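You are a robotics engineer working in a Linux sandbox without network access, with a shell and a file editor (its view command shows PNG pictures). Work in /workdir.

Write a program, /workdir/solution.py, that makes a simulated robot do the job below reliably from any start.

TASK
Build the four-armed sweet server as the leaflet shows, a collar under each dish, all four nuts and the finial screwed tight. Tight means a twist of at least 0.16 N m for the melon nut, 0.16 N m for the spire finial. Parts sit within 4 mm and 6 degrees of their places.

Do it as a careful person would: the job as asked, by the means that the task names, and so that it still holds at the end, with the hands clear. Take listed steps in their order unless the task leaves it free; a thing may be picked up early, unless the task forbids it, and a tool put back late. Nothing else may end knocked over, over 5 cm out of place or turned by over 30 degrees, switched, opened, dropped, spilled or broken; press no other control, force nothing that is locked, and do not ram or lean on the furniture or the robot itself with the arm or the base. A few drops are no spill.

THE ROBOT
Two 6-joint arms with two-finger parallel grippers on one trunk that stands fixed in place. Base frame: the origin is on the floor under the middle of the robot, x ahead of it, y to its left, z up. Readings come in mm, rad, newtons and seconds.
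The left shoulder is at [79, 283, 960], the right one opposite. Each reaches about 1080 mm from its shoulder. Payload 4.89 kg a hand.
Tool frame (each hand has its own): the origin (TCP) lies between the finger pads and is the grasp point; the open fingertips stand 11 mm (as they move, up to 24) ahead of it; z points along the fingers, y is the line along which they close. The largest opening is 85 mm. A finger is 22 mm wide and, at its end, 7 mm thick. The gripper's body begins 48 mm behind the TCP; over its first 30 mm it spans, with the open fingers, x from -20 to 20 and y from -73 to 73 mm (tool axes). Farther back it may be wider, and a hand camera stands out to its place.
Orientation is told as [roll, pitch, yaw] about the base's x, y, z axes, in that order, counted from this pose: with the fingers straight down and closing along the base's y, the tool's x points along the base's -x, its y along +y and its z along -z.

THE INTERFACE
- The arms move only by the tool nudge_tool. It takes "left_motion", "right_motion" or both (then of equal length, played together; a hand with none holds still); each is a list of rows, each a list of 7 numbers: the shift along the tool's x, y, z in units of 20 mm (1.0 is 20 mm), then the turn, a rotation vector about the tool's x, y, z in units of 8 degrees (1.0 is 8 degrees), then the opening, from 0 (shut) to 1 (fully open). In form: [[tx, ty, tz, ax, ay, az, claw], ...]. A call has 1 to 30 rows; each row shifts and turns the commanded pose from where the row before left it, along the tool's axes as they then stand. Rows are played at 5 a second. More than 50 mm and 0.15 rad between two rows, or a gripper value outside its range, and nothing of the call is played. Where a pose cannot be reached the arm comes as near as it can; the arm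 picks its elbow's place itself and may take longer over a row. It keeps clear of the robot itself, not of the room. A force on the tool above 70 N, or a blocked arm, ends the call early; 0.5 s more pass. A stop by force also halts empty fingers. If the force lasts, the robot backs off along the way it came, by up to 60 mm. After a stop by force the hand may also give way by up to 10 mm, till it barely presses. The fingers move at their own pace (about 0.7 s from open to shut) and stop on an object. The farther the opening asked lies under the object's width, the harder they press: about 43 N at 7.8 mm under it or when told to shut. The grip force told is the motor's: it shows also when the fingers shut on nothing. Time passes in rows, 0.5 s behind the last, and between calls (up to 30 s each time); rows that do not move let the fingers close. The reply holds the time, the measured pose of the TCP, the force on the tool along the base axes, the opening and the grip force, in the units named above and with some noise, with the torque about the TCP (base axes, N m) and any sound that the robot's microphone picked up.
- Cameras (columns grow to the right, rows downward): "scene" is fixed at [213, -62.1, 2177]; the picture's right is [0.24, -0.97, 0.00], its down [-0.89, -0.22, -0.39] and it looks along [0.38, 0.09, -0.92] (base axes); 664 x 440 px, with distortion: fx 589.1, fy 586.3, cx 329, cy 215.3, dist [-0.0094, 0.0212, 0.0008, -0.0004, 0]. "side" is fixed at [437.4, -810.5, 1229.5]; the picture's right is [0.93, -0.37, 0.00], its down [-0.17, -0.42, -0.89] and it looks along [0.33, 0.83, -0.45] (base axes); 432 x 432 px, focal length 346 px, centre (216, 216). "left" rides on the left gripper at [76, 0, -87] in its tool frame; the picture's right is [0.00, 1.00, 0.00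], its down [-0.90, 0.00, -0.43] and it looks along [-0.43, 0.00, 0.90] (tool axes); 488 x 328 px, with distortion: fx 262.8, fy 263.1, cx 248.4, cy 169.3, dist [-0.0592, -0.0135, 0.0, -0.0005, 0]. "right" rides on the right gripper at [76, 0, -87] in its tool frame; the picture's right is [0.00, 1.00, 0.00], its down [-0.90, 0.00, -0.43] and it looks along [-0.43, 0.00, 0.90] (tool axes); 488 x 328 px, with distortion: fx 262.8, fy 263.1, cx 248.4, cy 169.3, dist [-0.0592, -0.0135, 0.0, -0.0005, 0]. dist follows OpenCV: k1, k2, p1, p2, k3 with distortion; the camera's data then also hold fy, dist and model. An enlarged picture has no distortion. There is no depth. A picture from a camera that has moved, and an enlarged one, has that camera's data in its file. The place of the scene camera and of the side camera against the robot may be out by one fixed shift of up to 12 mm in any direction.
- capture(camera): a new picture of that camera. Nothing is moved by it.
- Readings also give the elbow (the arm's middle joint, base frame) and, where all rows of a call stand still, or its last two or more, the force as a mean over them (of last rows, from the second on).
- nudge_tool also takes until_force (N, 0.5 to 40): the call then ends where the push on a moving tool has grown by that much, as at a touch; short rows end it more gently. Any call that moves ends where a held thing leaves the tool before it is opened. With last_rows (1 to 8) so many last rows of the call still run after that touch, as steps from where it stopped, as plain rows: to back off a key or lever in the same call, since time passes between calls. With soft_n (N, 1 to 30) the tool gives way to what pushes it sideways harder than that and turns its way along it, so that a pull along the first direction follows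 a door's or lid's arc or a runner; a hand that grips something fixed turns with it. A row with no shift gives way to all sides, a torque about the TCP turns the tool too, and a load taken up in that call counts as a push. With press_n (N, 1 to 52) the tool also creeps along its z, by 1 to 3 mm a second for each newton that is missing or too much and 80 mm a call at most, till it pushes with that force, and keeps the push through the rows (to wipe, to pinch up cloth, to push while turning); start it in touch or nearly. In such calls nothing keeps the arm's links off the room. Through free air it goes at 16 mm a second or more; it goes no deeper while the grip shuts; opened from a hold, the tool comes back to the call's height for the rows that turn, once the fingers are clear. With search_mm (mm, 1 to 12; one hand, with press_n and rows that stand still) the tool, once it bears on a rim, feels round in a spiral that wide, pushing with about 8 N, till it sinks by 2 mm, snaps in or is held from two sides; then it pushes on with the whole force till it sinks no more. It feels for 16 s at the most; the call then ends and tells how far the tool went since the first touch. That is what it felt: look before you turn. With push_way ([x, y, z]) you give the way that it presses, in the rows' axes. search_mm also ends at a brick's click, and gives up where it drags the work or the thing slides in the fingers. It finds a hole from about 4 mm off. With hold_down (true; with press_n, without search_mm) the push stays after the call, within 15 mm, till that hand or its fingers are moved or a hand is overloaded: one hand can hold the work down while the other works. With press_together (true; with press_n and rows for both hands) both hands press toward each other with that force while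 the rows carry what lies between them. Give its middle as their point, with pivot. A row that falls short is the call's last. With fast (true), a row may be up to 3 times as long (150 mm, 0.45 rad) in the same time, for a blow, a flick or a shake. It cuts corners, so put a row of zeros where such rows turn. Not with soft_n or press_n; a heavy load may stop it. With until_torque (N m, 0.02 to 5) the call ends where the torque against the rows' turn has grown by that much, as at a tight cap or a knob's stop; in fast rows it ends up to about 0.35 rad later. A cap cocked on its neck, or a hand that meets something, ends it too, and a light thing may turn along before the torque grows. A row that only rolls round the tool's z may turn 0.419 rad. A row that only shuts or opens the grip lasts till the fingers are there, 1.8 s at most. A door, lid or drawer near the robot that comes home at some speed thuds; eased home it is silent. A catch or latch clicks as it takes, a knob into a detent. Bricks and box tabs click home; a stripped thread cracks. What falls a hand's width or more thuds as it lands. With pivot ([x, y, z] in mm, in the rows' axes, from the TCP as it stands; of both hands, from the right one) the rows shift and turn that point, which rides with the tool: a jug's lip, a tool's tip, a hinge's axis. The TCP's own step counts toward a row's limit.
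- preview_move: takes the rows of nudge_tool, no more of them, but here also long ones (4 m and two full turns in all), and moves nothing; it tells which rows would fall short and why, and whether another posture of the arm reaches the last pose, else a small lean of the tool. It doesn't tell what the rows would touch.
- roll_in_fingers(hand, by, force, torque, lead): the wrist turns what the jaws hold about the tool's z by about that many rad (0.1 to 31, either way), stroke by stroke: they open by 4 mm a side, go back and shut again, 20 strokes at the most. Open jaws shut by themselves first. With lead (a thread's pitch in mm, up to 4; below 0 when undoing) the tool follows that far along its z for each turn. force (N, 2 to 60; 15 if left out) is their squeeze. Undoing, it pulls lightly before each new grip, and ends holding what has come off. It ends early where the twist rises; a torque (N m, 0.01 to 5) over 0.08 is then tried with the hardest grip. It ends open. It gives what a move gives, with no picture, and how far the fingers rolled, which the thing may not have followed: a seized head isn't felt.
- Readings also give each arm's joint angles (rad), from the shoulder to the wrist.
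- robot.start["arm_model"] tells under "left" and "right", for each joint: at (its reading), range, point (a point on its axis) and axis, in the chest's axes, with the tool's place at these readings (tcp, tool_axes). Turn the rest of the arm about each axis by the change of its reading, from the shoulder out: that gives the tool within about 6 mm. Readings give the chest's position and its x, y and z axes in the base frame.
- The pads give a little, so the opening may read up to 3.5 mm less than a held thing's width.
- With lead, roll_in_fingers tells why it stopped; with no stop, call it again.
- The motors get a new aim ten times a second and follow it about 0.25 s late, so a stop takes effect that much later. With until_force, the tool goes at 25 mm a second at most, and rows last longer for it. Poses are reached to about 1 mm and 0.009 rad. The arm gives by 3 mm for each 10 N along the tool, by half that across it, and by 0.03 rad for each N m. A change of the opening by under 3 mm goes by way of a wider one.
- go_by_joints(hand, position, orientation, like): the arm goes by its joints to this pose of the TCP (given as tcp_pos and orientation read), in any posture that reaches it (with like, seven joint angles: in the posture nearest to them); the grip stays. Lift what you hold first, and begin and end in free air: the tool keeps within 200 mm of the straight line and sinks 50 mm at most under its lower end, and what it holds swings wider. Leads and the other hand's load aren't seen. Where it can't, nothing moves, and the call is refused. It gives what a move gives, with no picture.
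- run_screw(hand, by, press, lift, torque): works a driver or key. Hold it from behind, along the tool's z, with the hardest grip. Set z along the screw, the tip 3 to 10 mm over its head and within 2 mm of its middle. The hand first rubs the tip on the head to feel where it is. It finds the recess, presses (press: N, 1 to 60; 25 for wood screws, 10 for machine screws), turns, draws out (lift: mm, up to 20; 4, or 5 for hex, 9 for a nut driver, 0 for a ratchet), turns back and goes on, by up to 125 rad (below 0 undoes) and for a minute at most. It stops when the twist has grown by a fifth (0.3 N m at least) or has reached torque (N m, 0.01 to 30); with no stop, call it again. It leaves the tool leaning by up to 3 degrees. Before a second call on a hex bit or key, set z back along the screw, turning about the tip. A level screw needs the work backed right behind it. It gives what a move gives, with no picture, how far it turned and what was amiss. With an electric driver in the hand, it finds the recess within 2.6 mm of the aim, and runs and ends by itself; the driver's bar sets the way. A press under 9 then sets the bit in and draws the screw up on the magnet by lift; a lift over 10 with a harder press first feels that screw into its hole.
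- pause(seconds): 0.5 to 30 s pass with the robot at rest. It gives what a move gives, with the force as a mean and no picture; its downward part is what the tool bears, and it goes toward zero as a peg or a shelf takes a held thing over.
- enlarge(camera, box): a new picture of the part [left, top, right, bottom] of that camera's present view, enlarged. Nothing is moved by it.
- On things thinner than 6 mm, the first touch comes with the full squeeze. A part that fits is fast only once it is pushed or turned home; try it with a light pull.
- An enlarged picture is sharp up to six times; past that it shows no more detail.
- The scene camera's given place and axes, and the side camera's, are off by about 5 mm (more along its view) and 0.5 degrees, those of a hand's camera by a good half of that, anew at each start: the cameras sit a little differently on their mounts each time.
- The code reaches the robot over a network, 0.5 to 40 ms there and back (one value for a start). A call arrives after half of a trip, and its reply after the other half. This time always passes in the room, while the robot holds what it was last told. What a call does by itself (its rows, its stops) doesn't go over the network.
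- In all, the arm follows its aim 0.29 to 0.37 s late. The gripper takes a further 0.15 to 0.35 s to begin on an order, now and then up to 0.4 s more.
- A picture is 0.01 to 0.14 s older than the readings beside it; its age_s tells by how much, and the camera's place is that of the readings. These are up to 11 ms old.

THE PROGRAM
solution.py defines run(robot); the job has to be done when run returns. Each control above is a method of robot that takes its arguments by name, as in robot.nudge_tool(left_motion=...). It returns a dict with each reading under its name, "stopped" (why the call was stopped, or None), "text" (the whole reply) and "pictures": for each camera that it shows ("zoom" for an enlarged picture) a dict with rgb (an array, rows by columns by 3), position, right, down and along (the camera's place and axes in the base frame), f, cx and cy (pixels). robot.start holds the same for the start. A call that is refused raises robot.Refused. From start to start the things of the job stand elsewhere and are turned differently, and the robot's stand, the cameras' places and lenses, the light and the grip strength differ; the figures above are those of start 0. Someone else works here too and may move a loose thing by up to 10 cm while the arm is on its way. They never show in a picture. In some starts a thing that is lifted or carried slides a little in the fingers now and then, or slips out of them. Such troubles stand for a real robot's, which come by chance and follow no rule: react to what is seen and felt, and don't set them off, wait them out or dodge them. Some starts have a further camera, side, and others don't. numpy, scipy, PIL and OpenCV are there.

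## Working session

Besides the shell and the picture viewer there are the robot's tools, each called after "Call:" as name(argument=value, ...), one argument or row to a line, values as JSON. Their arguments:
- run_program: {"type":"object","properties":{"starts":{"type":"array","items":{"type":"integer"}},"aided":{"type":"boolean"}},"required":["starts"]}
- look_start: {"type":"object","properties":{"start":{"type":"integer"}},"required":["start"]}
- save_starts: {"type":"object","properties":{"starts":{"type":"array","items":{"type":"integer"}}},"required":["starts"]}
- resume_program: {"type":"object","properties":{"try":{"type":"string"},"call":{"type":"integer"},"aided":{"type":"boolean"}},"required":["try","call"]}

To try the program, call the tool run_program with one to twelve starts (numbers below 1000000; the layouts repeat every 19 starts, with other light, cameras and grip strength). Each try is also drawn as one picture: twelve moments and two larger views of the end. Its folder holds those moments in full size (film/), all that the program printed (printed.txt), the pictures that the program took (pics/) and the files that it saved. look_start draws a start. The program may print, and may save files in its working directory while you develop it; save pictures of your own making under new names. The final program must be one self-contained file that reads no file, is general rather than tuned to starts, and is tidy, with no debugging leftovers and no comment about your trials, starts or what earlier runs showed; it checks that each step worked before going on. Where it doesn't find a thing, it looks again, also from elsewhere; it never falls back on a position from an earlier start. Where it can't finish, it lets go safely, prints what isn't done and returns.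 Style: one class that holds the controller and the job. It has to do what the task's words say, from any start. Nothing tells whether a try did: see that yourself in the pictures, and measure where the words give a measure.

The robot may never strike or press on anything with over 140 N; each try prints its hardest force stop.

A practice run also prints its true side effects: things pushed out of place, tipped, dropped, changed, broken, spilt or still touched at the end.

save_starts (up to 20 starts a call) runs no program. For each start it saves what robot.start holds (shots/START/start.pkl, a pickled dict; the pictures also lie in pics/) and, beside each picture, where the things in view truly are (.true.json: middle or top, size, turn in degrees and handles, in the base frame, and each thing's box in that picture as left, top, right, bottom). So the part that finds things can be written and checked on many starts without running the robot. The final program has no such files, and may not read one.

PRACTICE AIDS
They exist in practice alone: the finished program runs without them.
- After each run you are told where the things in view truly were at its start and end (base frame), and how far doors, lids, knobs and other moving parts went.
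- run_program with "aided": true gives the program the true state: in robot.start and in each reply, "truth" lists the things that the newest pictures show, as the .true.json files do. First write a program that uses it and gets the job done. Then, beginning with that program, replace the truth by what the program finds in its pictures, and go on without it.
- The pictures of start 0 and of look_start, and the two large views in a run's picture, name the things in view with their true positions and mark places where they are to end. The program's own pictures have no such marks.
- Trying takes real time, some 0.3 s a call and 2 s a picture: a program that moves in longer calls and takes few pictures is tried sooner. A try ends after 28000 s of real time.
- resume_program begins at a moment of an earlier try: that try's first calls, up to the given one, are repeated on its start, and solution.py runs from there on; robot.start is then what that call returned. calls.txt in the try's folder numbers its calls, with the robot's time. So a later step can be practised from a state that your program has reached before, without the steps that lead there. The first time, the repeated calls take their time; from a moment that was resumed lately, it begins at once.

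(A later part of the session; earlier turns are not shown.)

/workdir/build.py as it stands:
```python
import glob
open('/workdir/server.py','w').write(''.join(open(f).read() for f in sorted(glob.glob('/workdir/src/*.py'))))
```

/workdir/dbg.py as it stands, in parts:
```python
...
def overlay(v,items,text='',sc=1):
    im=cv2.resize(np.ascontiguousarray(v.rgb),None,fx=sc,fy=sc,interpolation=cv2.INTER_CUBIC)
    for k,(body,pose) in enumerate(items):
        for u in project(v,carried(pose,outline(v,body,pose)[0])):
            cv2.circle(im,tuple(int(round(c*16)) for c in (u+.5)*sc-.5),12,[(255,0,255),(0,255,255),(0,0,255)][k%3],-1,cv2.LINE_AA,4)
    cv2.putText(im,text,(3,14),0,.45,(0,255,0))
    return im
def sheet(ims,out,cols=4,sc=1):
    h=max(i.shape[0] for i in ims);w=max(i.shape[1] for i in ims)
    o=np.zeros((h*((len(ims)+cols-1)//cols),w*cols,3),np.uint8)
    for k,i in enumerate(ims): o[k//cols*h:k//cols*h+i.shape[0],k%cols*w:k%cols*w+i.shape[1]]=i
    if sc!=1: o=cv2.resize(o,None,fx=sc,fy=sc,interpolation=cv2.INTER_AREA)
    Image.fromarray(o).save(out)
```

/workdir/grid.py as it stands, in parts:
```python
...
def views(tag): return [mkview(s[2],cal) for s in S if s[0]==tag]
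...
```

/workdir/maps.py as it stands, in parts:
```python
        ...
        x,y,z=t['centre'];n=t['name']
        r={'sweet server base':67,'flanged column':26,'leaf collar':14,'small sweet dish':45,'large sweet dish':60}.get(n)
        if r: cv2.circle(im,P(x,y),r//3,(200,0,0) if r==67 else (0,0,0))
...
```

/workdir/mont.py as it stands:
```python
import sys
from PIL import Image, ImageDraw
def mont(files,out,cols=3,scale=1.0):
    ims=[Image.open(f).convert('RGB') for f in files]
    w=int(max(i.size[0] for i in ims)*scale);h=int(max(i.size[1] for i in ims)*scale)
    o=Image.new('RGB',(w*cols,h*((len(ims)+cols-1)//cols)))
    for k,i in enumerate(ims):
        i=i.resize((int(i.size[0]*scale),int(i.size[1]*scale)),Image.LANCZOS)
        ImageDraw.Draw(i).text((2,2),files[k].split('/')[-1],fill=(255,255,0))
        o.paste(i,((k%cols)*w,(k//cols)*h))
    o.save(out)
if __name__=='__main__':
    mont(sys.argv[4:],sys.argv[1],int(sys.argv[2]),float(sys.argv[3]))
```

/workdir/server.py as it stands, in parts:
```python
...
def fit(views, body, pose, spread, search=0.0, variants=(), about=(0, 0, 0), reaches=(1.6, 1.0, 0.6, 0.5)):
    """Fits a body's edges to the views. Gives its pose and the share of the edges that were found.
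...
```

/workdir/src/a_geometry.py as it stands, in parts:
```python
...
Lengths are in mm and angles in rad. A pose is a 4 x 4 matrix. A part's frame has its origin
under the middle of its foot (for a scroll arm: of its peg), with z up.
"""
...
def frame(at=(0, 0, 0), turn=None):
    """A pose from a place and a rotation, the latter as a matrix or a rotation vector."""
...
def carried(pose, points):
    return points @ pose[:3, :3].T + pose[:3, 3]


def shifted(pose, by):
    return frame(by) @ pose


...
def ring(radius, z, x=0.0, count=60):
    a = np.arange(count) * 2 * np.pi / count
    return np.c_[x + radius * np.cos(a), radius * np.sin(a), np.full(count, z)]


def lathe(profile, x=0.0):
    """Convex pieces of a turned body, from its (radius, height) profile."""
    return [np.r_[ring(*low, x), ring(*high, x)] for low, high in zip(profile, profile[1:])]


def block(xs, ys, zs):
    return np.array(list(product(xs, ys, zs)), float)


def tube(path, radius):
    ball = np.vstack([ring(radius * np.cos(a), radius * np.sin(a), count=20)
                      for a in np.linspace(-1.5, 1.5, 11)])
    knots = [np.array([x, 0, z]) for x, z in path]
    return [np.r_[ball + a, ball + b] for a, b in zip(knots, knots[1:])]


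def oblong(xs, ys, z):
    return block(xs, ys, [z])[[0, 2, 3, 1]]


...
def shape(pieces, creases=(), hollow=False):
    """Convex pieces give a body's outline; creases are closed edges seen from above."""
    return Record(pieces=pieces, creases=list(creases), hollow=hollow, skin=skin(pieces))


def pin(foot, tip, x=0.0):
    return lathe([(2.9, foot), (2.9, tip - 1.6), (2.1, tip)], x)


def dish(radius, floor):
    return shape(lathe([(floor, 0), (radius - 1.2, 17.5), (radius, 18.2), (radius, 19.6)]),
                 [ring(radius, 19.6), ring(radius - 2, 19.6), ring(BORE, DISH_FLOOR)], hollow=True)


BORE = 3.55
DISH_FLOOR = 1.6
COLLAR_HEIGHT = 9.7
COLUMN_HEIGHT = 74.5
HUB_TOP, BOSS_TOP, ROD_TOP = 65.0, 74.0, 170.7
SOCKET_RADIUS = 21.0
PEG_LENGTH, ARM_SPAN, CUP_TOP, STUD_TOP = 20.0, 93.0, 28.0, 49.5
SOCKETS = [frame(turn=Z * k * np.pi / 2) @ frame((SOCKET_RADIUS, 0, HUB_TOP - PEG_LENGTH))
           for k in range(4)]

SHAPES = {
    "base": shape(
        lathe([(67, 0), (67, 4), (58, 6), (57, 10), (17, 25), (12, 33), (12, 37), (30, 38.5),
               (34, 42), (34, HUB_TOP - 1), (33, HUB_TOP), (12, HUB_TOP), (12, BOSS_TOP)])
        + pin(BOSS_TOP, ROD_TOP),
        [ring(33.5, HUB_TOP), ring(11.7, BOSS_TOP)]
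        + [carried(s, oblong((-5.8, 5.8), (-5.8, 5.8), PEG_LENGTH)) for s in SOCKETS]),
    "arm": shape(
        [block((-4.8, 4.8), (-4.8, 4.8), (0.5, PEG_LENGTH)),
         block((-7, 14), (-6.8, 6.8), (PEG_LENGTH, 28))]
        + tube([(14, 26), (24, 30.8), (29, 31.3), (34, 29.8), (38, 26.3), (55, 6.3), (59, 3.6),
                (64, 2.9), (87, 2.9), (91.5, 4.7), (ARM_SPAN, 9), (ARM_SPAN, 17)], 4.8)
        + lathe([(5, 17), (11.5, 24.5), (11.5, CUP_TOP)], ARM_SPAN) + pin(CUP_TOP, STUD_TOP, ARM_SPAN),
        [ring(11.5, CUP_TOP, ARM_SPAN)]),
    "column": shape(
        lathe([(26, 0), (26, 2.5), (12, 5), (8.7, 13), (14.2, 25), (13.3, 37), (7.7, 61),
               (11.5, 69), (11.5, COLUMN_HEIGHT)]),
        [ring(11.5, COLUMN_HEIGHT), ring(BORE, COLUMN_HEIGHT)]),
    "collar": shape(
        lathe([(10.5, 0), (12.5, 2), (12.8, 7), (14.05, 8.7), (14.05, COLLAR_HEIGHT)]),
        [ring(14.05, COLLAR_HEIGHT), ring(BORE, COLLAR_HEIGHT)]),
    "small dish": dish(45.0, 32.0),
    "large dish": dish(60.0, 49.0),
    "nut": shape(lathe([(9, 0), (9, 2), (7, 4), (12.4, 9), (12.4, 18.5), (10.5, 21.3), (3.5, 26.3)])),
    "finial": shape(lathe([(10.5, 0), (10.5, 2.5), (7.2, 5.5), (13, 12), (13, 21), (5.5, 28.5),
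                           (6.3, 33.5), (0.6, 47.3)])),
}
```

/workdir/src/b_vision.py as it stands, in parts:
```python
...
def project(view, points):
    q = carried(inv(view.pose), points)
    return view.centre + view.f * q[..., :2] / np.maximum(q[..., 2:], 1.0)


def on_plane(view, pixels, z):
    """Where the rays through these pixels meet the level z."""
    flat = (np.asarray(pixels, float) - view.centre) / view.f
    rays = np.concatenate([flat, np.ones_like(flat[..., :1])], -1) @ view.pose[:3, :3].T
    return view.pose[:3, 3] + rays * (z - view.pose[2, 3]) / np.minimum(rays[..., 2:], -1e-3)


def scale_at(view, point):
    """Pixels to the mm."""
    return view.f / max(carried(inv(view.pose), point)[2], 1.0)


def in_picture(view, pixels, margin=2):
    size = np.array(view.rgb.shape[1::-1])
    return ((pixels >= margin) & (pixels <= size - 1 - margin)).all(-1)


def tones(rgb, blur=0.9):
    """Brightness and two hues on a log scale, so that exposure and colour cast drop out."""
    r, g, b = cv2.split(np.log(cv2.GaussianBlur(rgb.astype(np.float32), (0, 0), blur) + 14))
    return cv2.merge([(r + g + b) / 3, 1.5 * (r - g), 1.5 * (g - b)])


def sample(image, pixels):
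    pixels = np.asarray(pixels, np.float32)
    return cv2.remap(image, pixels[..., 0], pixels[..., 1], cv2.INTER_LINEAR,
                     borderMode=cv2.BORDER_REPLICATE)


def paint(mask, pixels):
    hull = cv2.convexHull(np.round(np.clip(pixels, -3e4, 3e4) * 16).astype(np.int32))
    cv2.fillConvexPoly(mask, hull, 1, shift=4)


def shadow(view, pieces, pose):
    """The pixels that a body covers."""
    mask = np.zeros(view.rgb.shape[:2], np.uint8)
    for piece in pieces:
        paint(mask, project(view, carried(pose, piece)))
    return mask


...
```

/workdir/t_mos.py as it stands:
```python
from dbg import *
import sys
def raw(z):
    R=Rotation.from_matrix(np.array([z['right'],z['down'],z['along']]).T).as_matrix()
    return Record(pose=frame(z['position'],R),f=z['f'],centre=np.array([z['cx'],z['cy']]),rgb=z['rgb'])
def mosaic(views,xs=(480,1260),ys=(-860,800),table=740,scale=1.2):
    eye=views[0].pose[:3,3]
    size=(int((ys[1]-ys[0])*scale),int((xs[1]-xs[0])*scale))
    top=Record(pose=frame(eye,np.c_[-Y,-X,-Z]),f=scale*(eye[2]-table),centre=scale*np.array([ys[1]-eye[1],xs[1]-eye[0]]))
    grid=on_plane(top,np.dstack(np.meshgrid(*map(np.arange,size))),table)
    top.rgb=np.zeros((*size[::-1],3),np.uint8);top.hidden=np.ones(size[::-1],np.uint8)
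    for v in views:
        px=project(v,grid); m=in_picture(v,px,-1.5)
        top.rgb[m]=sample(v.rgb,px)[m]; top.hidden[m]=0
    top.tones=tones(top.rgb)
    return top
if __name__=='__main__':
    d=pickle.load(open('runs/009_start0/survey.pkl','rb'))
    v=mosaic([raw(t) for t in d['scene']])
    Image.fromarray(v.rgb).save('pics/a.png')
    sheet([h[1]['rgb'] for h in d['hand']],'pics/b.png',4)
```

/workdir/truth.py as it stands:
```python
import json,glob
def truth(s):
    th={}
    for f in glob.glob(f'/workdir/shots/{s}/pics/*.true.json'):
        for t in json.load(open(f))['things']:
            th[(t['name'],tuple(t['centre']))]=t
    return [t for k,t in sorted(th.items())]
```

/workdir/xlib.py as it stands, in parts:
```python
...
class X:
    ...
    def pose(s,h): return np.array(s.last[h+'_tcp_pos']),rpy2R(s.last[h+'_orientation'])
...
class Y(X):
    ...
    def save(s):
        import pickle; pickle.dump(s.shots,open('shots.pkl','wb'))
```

```bash
cd /workdir
cat > t_mos2.py <<'E'
from t_mos import *
def load(s): return pickle.load(open(glob.glob(f'runs/0[01][019]_start{s}/survey.pkl')[0],'rb'))
if __name__=='__main__':
    ims=[mosaic([raw(t) for t in load(s)['scene']],scale=.4).rgb for s in range(1,19)]
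    sheet(ims,'pics/a.png',3)
E
python t_mos2.py
```

```text
(no output)
```

View /workdir/pics/a.png

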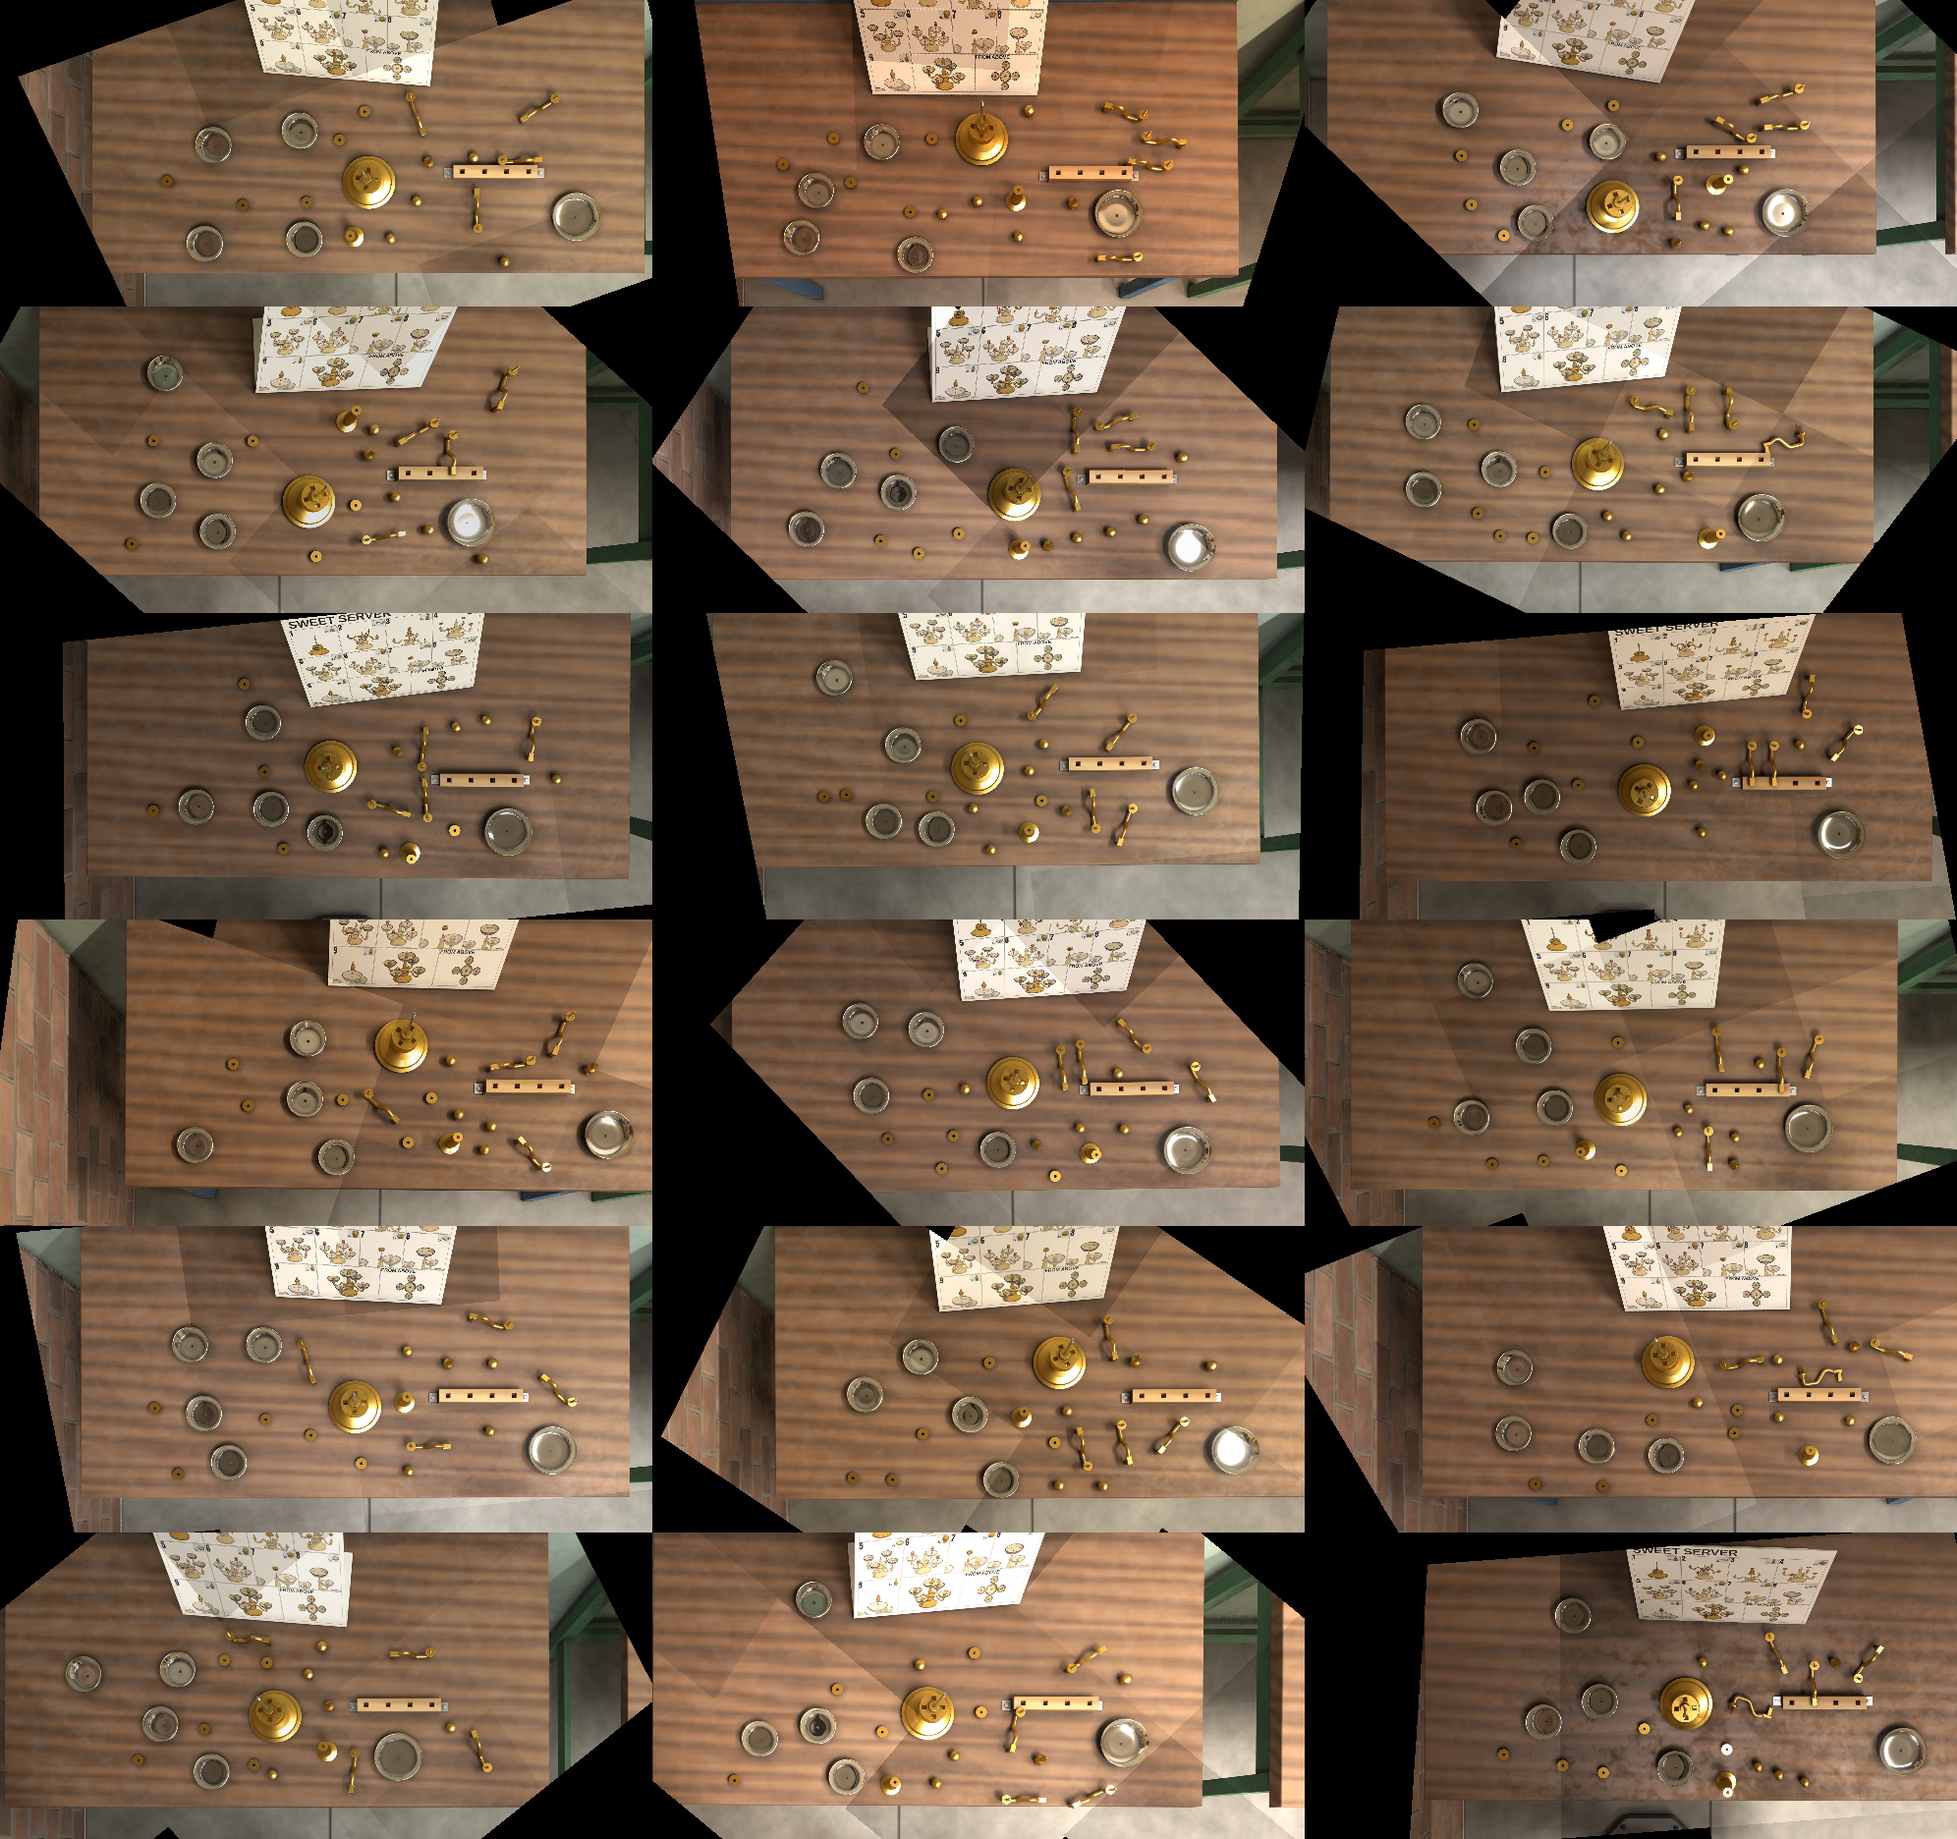

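```bash
cd /workdir && python - <<'E'
import re
s=open('src/a_geometry.py').read()
i=s.index('BORE = 3.55')
s=s[:i]+'''BORE = 3.55
DISH_FLOOR = 2.5
COLLAR_HEIGHT = 9.6
COLUMN_HEIGHT = 74.3
HUB_TOP, BOSS_TOP, ROD_TOP = 65.4, 73.9, 170.4
SOCKET_RADIUS = 21.05
PEG_LENGTH, ARM_SPAN, CUP_TOP, STUD_TOP = 20.5, 92.95, 28.0, 49.0
RACK_TOP = 22.0
SOCKETS = [frame(turn=Z * k * np.pi / 2) @ frame((SOCKET_RADIUS, 0, HUB_TOP - PEG_LENGTH))
           for k in range(4)]

SHAPES = {
    "base": shape(
        lathe([(67.2, 0), (67.2, 5.3), (58, 6), (57, 10), (17, 25), (12, 33), (12, 37), (30, 38.5),
               (33.9, 42), (33.9, HUB_TOP - 1), (33.2, HUB_TOP), (11.9, HUB_TOP), (11.9, BOSS_TOP)])
        + pin(BOSS_TOP, ROD_TOP),
        [ring(33.2, HUB_TOP), ring(11.7, BOSS_TOP)]
        + [carried(s, oblong((-5.8, 5.8), (-5.8, 5.8), PEG_LENGTH)) for s in SOCKETS]),
    "arm": shape(
        [block((-4.4, 4.4), (-4.4, 4.4), (0.5, PEG_LENGTH)),
         block((-6.5, 14.4), (-6.1, 6.1), (PEG_LENGTH, 28.5))]
        + tube([(14, 26), (24, 31), (29, 31.6), (34, 30), (38, 26.7), (55, 6.6), (59, 3.3),
                (64, 2.4), (87, 2.4), (91.5, 4.4), (ARM_SPAN, 9), (ARM_SPAN, 17)], 4.63)
        + lathe([(5, 17), (11.46, 24.5), (11.46, CUP_TOP)], ARM_SPAN) + pin(CUP_TOP, STUD_TOP, ARM_SPAN),
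        [ring(11.46, CUP_TOP, ARM_SPAN)]),
    "column": shape(
        lathe([(26, 0), (26, 2.3), (12, 5), (8.7, 13), (14.05, 25.6), (13.3, 36.9), (7.15, 61.3),
               (11.5, 69.9), (11.5, COLUMN_HEIGHT)]),
        [ring(11.5, COLUMN_HEIGHT), ring(3.4, COLUMN_HEIGHT)]),
    "collar": shape(
        lathe([(10.8, 0), (12.2, 1.8), (12.75, 7.1), (14.09, 9.07), (14.09, COLLAR_HEIGHT)]),
        [ring(14.09, COLLAR_HEIGHT), ring(BORE, COLLAR_HEIGHT)]),
    "small dish": dish(45.0, 32.0),
    "large dish": dish(60.0, 48.0),
    "nut": shape(lathe([(9, 0), (9, 2.5), (7, 4), (12.25, 10.4), (12.25, 19.4), (11, 21.4), (3.8, 26.7)])),
    "finial": shape(lathe([(10.65, 0), (10.65, 2.3), (7.2, 5.5), (12.7, 12.1), (12.7, 21.5), (5.5, 28.8),
                           (6.2, 33.5), (0.8, 47.4)])),
    "rack": shape([block((-14, 14), (-105, 105), (0, RACK_TOP)), block((-12, 12), (-127, 127), (0, 3))],
                  [oblong((-6, 6), (y - 6, y + 6), RACK_TOP) for y in (-82.5, -27.5, 27.5, 82.5)]),
}
'''
s=s.replace("(radius, 19.6)]),\n                 [ring(radius, 19.6), ring(radius - 2, 19.6)","(radius, 19.5)]),\n                 [ring(radius, 19.5), ring(radius - 2.2, 19.5)")
open('src/a_geometry.py','w').write(s)
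E
python build.py; cat > t_fg.py <<'E'
from t_mos2 import *
def mosaic2(views,xs=(480,1240),ys=(-900,840),table=740,scale=1.2):
    eye=views[0].pose[:3,3]
    size=(int((ys[1]-ys[0])*scale),int((xs[1]-xs[0])*scale))
    top=Record(pose=frame(eye,np.c_[-Y,-X,-Z]),f=scale*(eye[2]-table),centre=scale*np.array([ys[1]-eye[1],xs[1]-eye[0]]))
    grid=on_plane(top,np.dstack(np.meshgrid(*map(np.arange,size))),table)
    top.rgb=np.zeros((*size[::-1],3),np.float32);top.hidden=np.ones(size[::-1],np.uint8)
    for v in views:
        px=project(v,grid); m=in_picture(v,px,-1.5)
        new=sample(v.rgb,px)[m].astype(np.float32)+1
        if not top.hidden[m].all(): new*=np.median((top.rgb[m]/new)[top.hidden[m]==0],0)
        top.rgb[m]=new; top.hidden[m]=0
    top.rgb=np.clip(top.rgb,0,255).astype(np.uint8)
    top.tones=tones(top.rgb)
    return top
def odd(v):
    small=cv2.resize(v.tones,None,fx=.125,fy=.125,interpolation=cv2.INTER_AREA)
    q=np.clip((small-[3,-.5,-.5])*[80,120,120],0,255).astype(np.uint8)
    bg=cv2.resize((cv2.medianBlur(q,41)/[80,120,120]+[3,-.5,-.5]).astype(np.float32),v.tones.shape[1::-1])
    return v.tones-bg
if __name__=='__main__':
    ims=[]
    for s in (3,18,2,10,9,17):
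        d=load(s);v=mosaic2([raw(t) for t in [d['full']]+d['scene']]);e=odd(v)
        ims+=[v.rgb[150:850,500:1900],np.clip(np.dstack([e[...,2],-e[...,1],e[...,0]-.2])*[500,900,400],0,255).astype(np.uint8)[150:850,500:1900]]
    sheet(ims,'pics/a.png',2,.5)
E
python t_fg.py
```

```text
(no output)
```

View /workdir/pics/a.png

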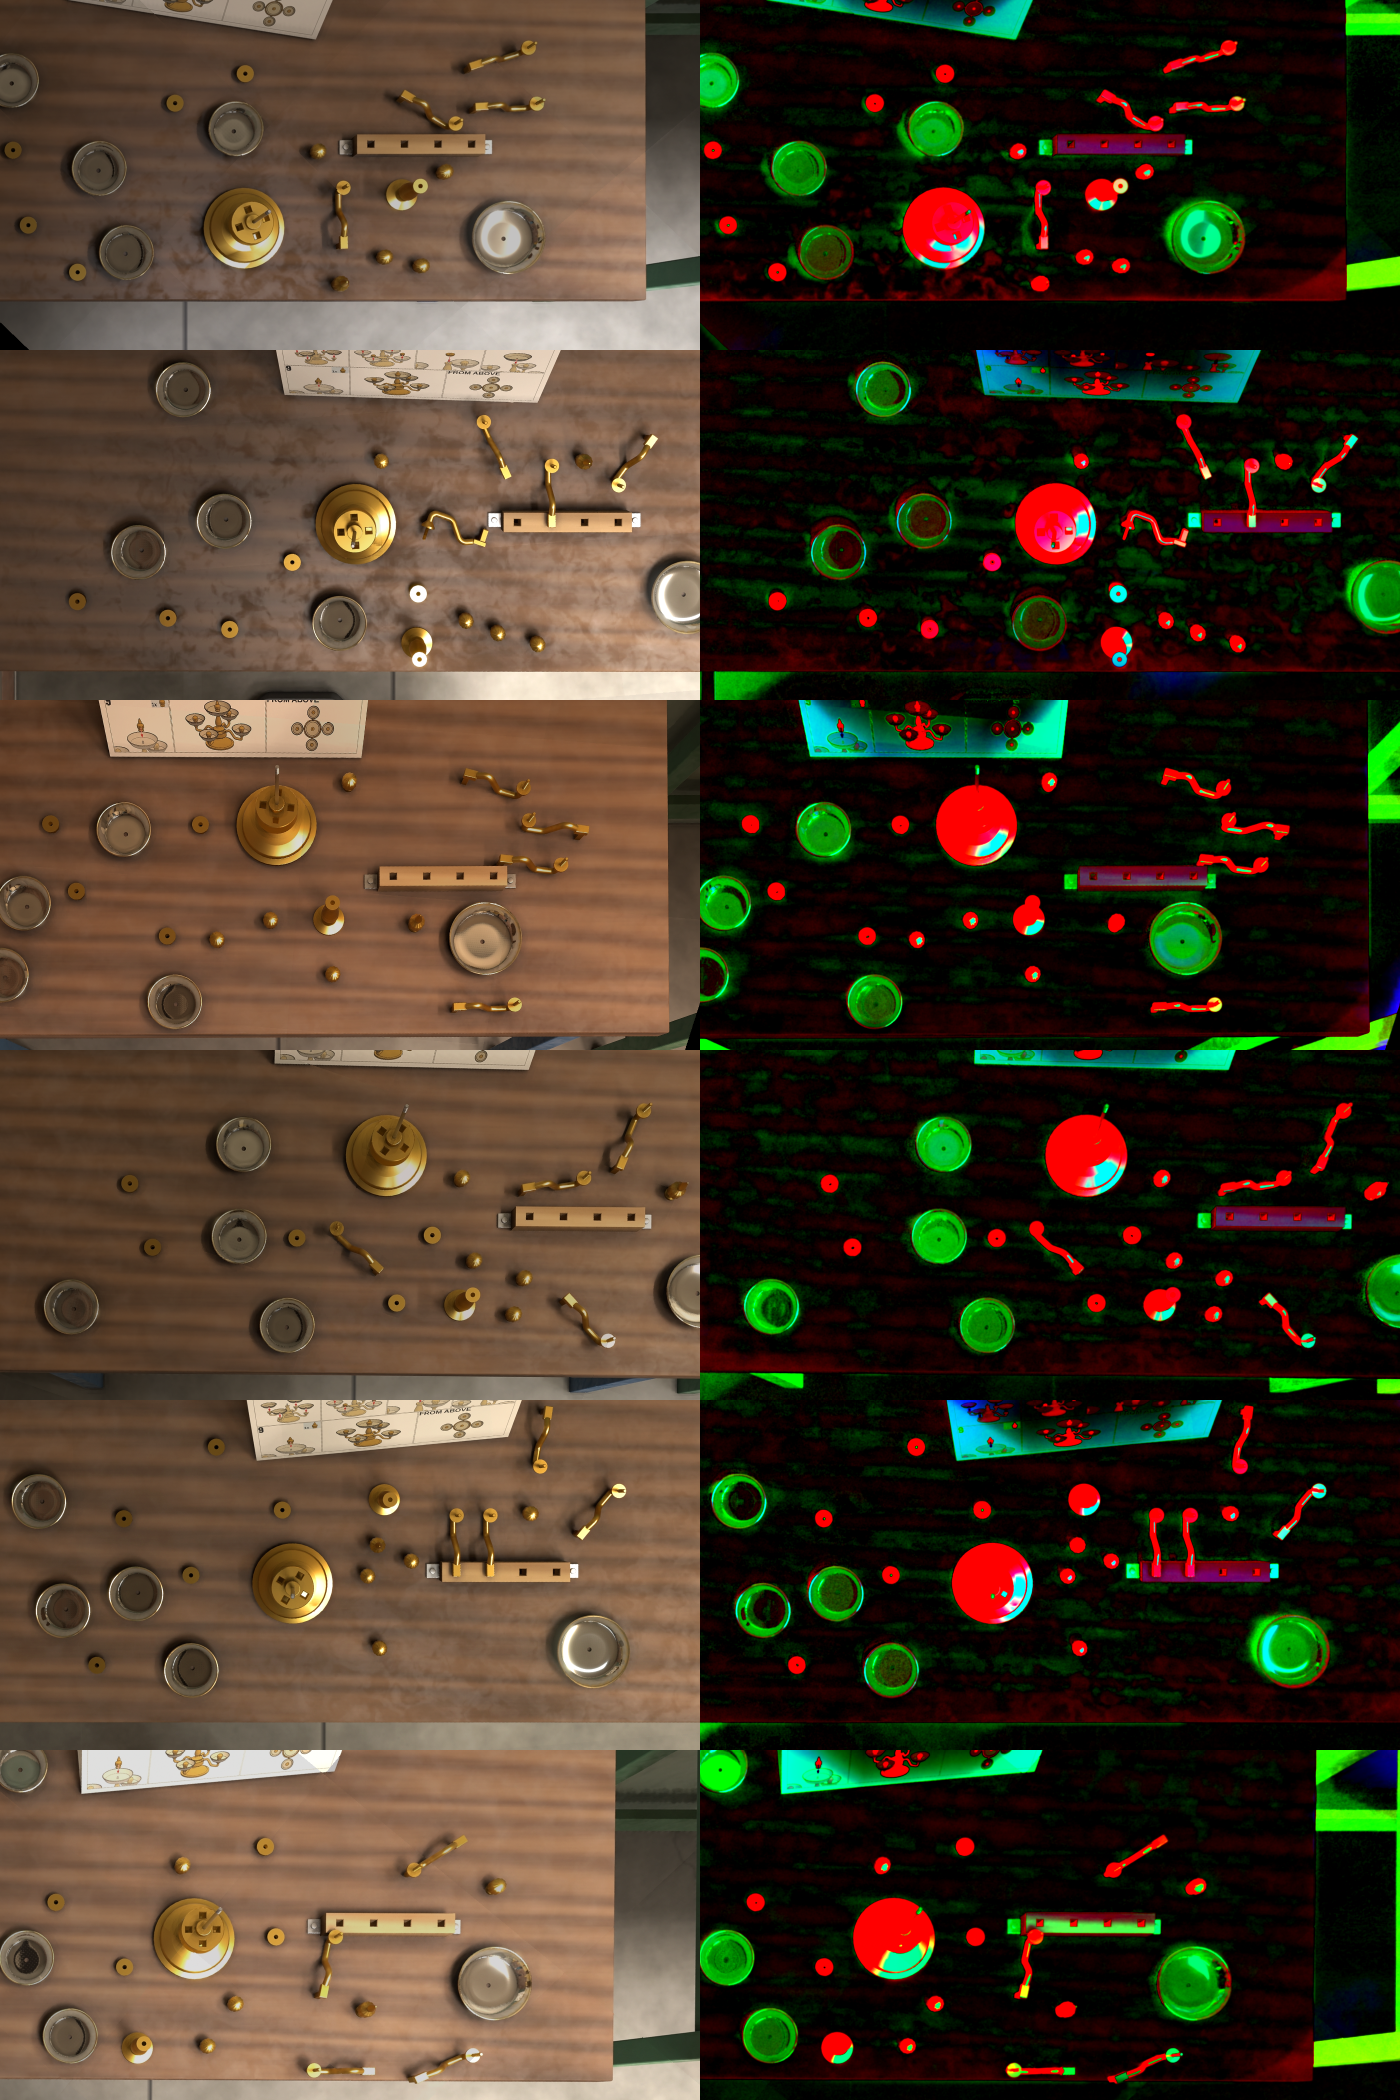

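```bash
cd /workdir && cat >> src/a_geometry.py <<'E'
COUNTS = {"base": 1, "large dish": 1, "small dish": 4, "rack": 1, "column": 1, "arm": 4, "collar": 5,
          "finial": 1, "nut": 4}
TILTS = {"arm": [(0, -1, 0), (84, 0, 0), (-84, 0, 0)]}


def resting(kind, turn):
    """A part turned that way, with its middle over the origin and its lowest point at z = 0."""
    points = carried(frame(turn=turn), np.vstack(SHAPES[kind].pieces))
    low, high = points.min(0), points.max(0)
    return frame((-(low + high)[0] / 2, -(low + high)[1] / 2, -low[2]), turn)


def rests(kind):
    """The ways in which a part may lie on the table."""
    poses = []
    for tilt in TILTS.get(kind, [(0, 0, 0)]):
        turns = 1 if tilt[0] % 180 == 0 and kind != "arm" else 36
        poses += [frame(turn=Z * k * 2 * np.pi / turns) @ resting(kind, np.radians(tilt)) for k in range(turns)]
    return poses
E
cat > src/c_survey.py <<'E'


# ---------------------------------------------------------------- finding things on the table

def overhead(views, table, scale=1.2):
    """Joins views from one place into a single one that looks straight down on the table."""
    (near, far), (right, left) = (480, 1240), (-900, 840)
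    eye = views[0].pose[:3, 3]
    width, height = int((left - right) * scale), int((far - near) * scale)
    top = Record(pose=frame(eye, np.c_[-Y, -X, -Z]), f=scale * (eye[2] - table),
                 centre=scale * np.array([left - eye[1], far - eye[0]]))
    ground = on_plane(top, np.dstack(np.meshgrid(np.arange(width), np.arange(height))), table)
    colours, filled = np.ones((height, width, 3), np.float32), np.zeros((height, width), bool)
    for view in views:
        pixels = project(view, ground)
        seen = in_picture(view, pixels, -1.5) & (sample(view.hidden, pixels) == 0)
        patch = sample(view.rgb, pixels)[seen] + 1.0
        if filled[seen].any():
            patch *= np.median((colours[seen] / patch)[filled[seen]], 0)
        colours[seen], filled[seen] = patch, True
    colours[~filled] = np.median(colours[filled], 0)
    top.rgb, top.hidden = np.clip(colours, 0, 255).astype(np.uint8), (~filled).astype(np.uint8)
    top.tones = tones(top.rgb)
    return top


def cropped(view, point, radius):
    """The part of a view round a point, and the slice of the picture that it takes."""
    middle, half = project(view, point), radius * scale_at(view, point)
    size = np.array(view.rgb.shape[1::-1])
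    low, high = np.clip(middle - half, 0, size - 2).astype(int), np.clip(middle + half, 2, size).astype(int)
    window = np.s_[low[1]:high[1], low[0]:high[0]]
    return Record(pose=view.pose, f=view.f, centre=view.centre - low, rgb=view.rgb[window],
                  tones=view.tones[window], hidden=view.hidden[window]), window


def unlike_wood(view):
    """How each pixel's tones differ from those of the table top round it."""
    offset, gain = np.array([3, -0.5, -0.5]), np.array([80, 120, 120])
    small = cv2.resize(view.tones, None, fx=0.125, fy=0.125, interpolation=cv2.INTER_AREA)
    wood = cv2.medianBlur(np.clip((small - offset) * gain, 0, 255).astype(np.uint8), 41) / gain + offset
    return view.tones - cv2.resize(wood.astype(np.float32), view.rgb.shape[1::-1])


def table_edges(top, table):
    """The table's front edge (x) and its right and left ends (y), where the hue changes all along."""
    height, width = top.rgb.shape[:2]
    xs = on_plane(top, np.c_[np.zeros(height), np.arange(height)], table)[:, 0]
    ys = on_plane(top, np.c_[np.arange(width), np.zeros(width)], table)[:, 1]
    hues = top.tones[..., 1:]
    across = np.median(norm(hues - np.roll(hues, 12, 0), axis=2)[:, abs(ys) < 500], 1)
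    front = xs[np.argmax(across * (xs < 700))] + 5
    ends = norm(hues - np.roll(hues, 12, 1), axis=2) + 0.1 * abs(top.tones - np.roll(top.tones, 12, 1))[..., 0]
    along = np.maximum(np.median(ends[(xs > front) & (xs < front + 450)], 0), 0.05 + 1e-6 * abs(ys))
    along[:12] = 0
    return front, ys[np.argmax(along * (ys < -520))] + 5, ys[np.argmax(along * (ys > 520))] + 5


def leaflet_outline(top, on_table):
    """The pixels round the leaflet, the one large pale patch over the table; None if it isn't seen."""
    blue = top.rgb[..., 2]
    pale = (blue > 1.7 * np.median(blue[on_table])) & on_table
    pale = cv2.morphologyEx(pale.astype(np.uint8), cv2.MORPH_OPEN, np.ones((7, 7)))
    patches = [cv2.convexHull(c) for c in cv2.findContours(pale, cv2.RETR_EXTERNAL, cv2.CHAIN_APPROX_SIMPLE)[0]]
    patches = [p for p in patches if p[:, 0, 1].min() < 150 and cv2.contourArea(p) > 12000]
    return cv2.convexHull(np.vstack(patches))[:, 0] if patches else None


def cover(view, stuff, body, pose, reach):
    """Slides a body's shadow over a map of stuff: how well it is filled at best, and where."""
    place = pose[:3, 3]
    near, window = cropped(view, place, norm(body.skin, axis=1).max() + reach + 12)
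    inside = shadow(near, body.pieces, pose)
    around = cv2.dilate(inside, np.ones((11, 11))) - cv2.dilate(inside, np.ones((3, 3)))
    if inside.sum() < 50:
        return 0.0, pose
    u, v, width, height = cv2.boundingRect(around)
    pattern = (inside / inside.sum() - around / max(around.sum(), 1))[v:v + height, u:u + width]
    scores = cv2.matchTemplate(stuff[window], pattern.astype(np.float32), cv2.TM_CCORR)
    _, score, _, corner = cv2.minMaxLoc(scores)
    moved = on_plane(near, project(near, place) + np.subtract(corner, (u, v)), place[2])
    return score, shifted(pose, moved - place)


def peaks(stuff, blur, least):
    smooth = cv2.GaussianBlur(stuff, (0, 0), blur)
    tops = (smooth == cv2.dilate(smooth, np.ones((4 * blur, 4 * blur)))) & (smooth > least)
    return np.argwhere(tops)[:, ::-1]


def find_things(top, table, free, counts):
    """The best matches for so many things of each kind in the free pixels of an overhead view."""
    light, red, yellow = cv2.split(unlike_wood(top))
    glare = np.clip((light - 0.45) / 0.25, 0, 1)
    brass = np.maximum(np.clip((yellow - 0.1) / 0.25, 0, 1), glare)
    steel = np.maximum(np.clip((-red - 0.03) / 0.12, 0, 1) * (yellow < 0.35), glare)
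    stuffs = {"small dish": steel, "large dish": steel, "rack": np.clip((light - 0.1) / 0.2, 0, 1)}
    free, found = free.astype(np.uint8), []
    for kind, count in counts.items():
        body, stuff = SHAPES[kind], stuffs.get(kind, brass) * free
        size = norm(np.ptp(body.skin, axis=0)[:2]) / 2
        tries = []
        for seed in on_plane(top, peaks(stuff, 24 if size > 60 else 10, 0.15), table) if count else ():
            tries.append(max((cover(top, stuff, body, shifted(rest, seed), 0.7 * size) for rest in rests(kind)),
                             key=lambda tried: tried[0]))
        matches = []
        for filled, pose in sorted(tries, key=lambda tried: -tried[0])[:2 * count + 3]:
            near, _ = cropped(top, pose[:3, 3], 2 * size + 60)
            turn = 0.1 if kind == "arm" else 0.01
            pose, share = fit([near], body, pose, (5, 5, 0.1, 0.01, 0.01, turn), search=0.15 * size,
                              reaches=(3, 2, 1.5, 1.5))
            matches.append((filled + share, pose))
        for score, pose in sorted(matches, key=lambda match: -match[0]):
            taken = shadow(top, body.pieces, pose)
            if count and score > 0.6 and free[taken > 0].mean() > 0.75:
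                found.append(Record(kind=kind, pose=pose, score=score))
                free &= 1 - cv2.dilate(taken, np.ones((5, 5)))
                count -= 1
    return found
E
python build.py; cat > t_find.py <<'E'
from t_mos2 import *
from truth import truth
import time
NAMES={'sweet server base':'base','scroll arm':'arm','leaf collar':'collar','small sweet dish':'small dish','large sweet dish':'large dish','flanged column':'column'}
def raw2(t):
    v=raw(t);v.hidden=np.zeros(v.rgb.shape[:2],np.uint8);return v
def survey(s):
    d=load(s);top=overhead([raw2(t) for t in [d['full']]+d['scene']],740)
    fr,ri,le=table_edges(top,740)
    g=on_plane(top,np.dstack(np.meshgrid(*map(np.arange,top.rgb.shape[1::-1]))),740)
    on=(g[...,0]>fr-25)&(g[...,1]>ri)&(g[...,1]<le)&(top.hidden==0)
    lf=leaflet_outline(top,on);m=np.zeros_like(top.hidden)
    if lf is not None: paint(m,lf)
    return top,(fr,ri,le),lf,find_things(top,740,on&(cv2.dilate(m,np.ones((7,7)))==0),COUNTS)
if __name__=='__main__':
    ims=[];out={}
    for s in map(int,sys.argv[1:]):
        t0=time.time();top,e,lf,F=survey(s);out[s]=(e,None if lf is None else on_plane(top,lf,740),F)
        pickle.dump(out[s],open(f'shots/{s}/found.pkl','wb'))
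        err=[];bad=[]
        for t in truth(s):
            k=NAMES[t['name']];c=[(carried(f.pose,np.array([48.7,0,24]))if k=='arm' else f.pose[:3,3])[:2]-t['centre'][:2] for f in F if f.kind==k]
            c=min(c,key=norm) if c else np.array([99,99]); err.append(c)
        err=np.array(err);med=np.median(err,0)
        print(s,'%.0fs'%(time.time()-t0),np.round(e),len(F),'off',med,'max %.1f'%norm(err-med,axis=1).max(),' '.join('%s%.2f'%(k[:3],min([f.score for f in F if f.kind==k]+[9])) for k in COUNTS))
        im=overlay(top,[(SHAPES[f.kind],f.pose) for f in F])
        for f in F: cv2.putText(im,f.kind[:3],tuple(project(top,f.pose[:3,3]).astype(int)+[18,0]),0,.7,(0,255,0),2)
        if lf is not None: cv2.polylines(im,[lf],True,(255,0,0),3)
        cv2.polylines(im,[project(top,np.array([[1240,e[1],740],[e[0],e[1],740],[e[0],e[2],740],[1240,e[2],740]])).astype(int)],False,(255,0,0),2)
        Image.fromarray(im).save(f'pics/f{s}.png')
E
python t_find.py 0 6 18
```

```text
0 16s [ 572. -647.  803.] 22 off [8.79 2.2 ] max 1.8 bas1.74 lar1.79 sma1.59 rac1.23 col1.90 arm1.71 col1.90 fin1.84 nut1.80
6 14s [ 610. -646.  736.] 22 off [-8.58 -4.59] max 6.6 bas1.65 lar1.53 sma1.59 rac1.23 col1.90 arm1.31 col1.89 fin1.85 nut1.84
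18 15s [ 576. -646.  835.] 19 off [ 8.22 -1.54] max 900.7 bas1.91 lar0.67 sma1.13 rac1.46 col1.64 arm0.69 col1.51 fin1.43 nut1.29
```

```bash
cd /workdir && python mont.py pics/a.png 1 0.7 pics/f6.png pics/f18.png
```

```text
(no output)
```

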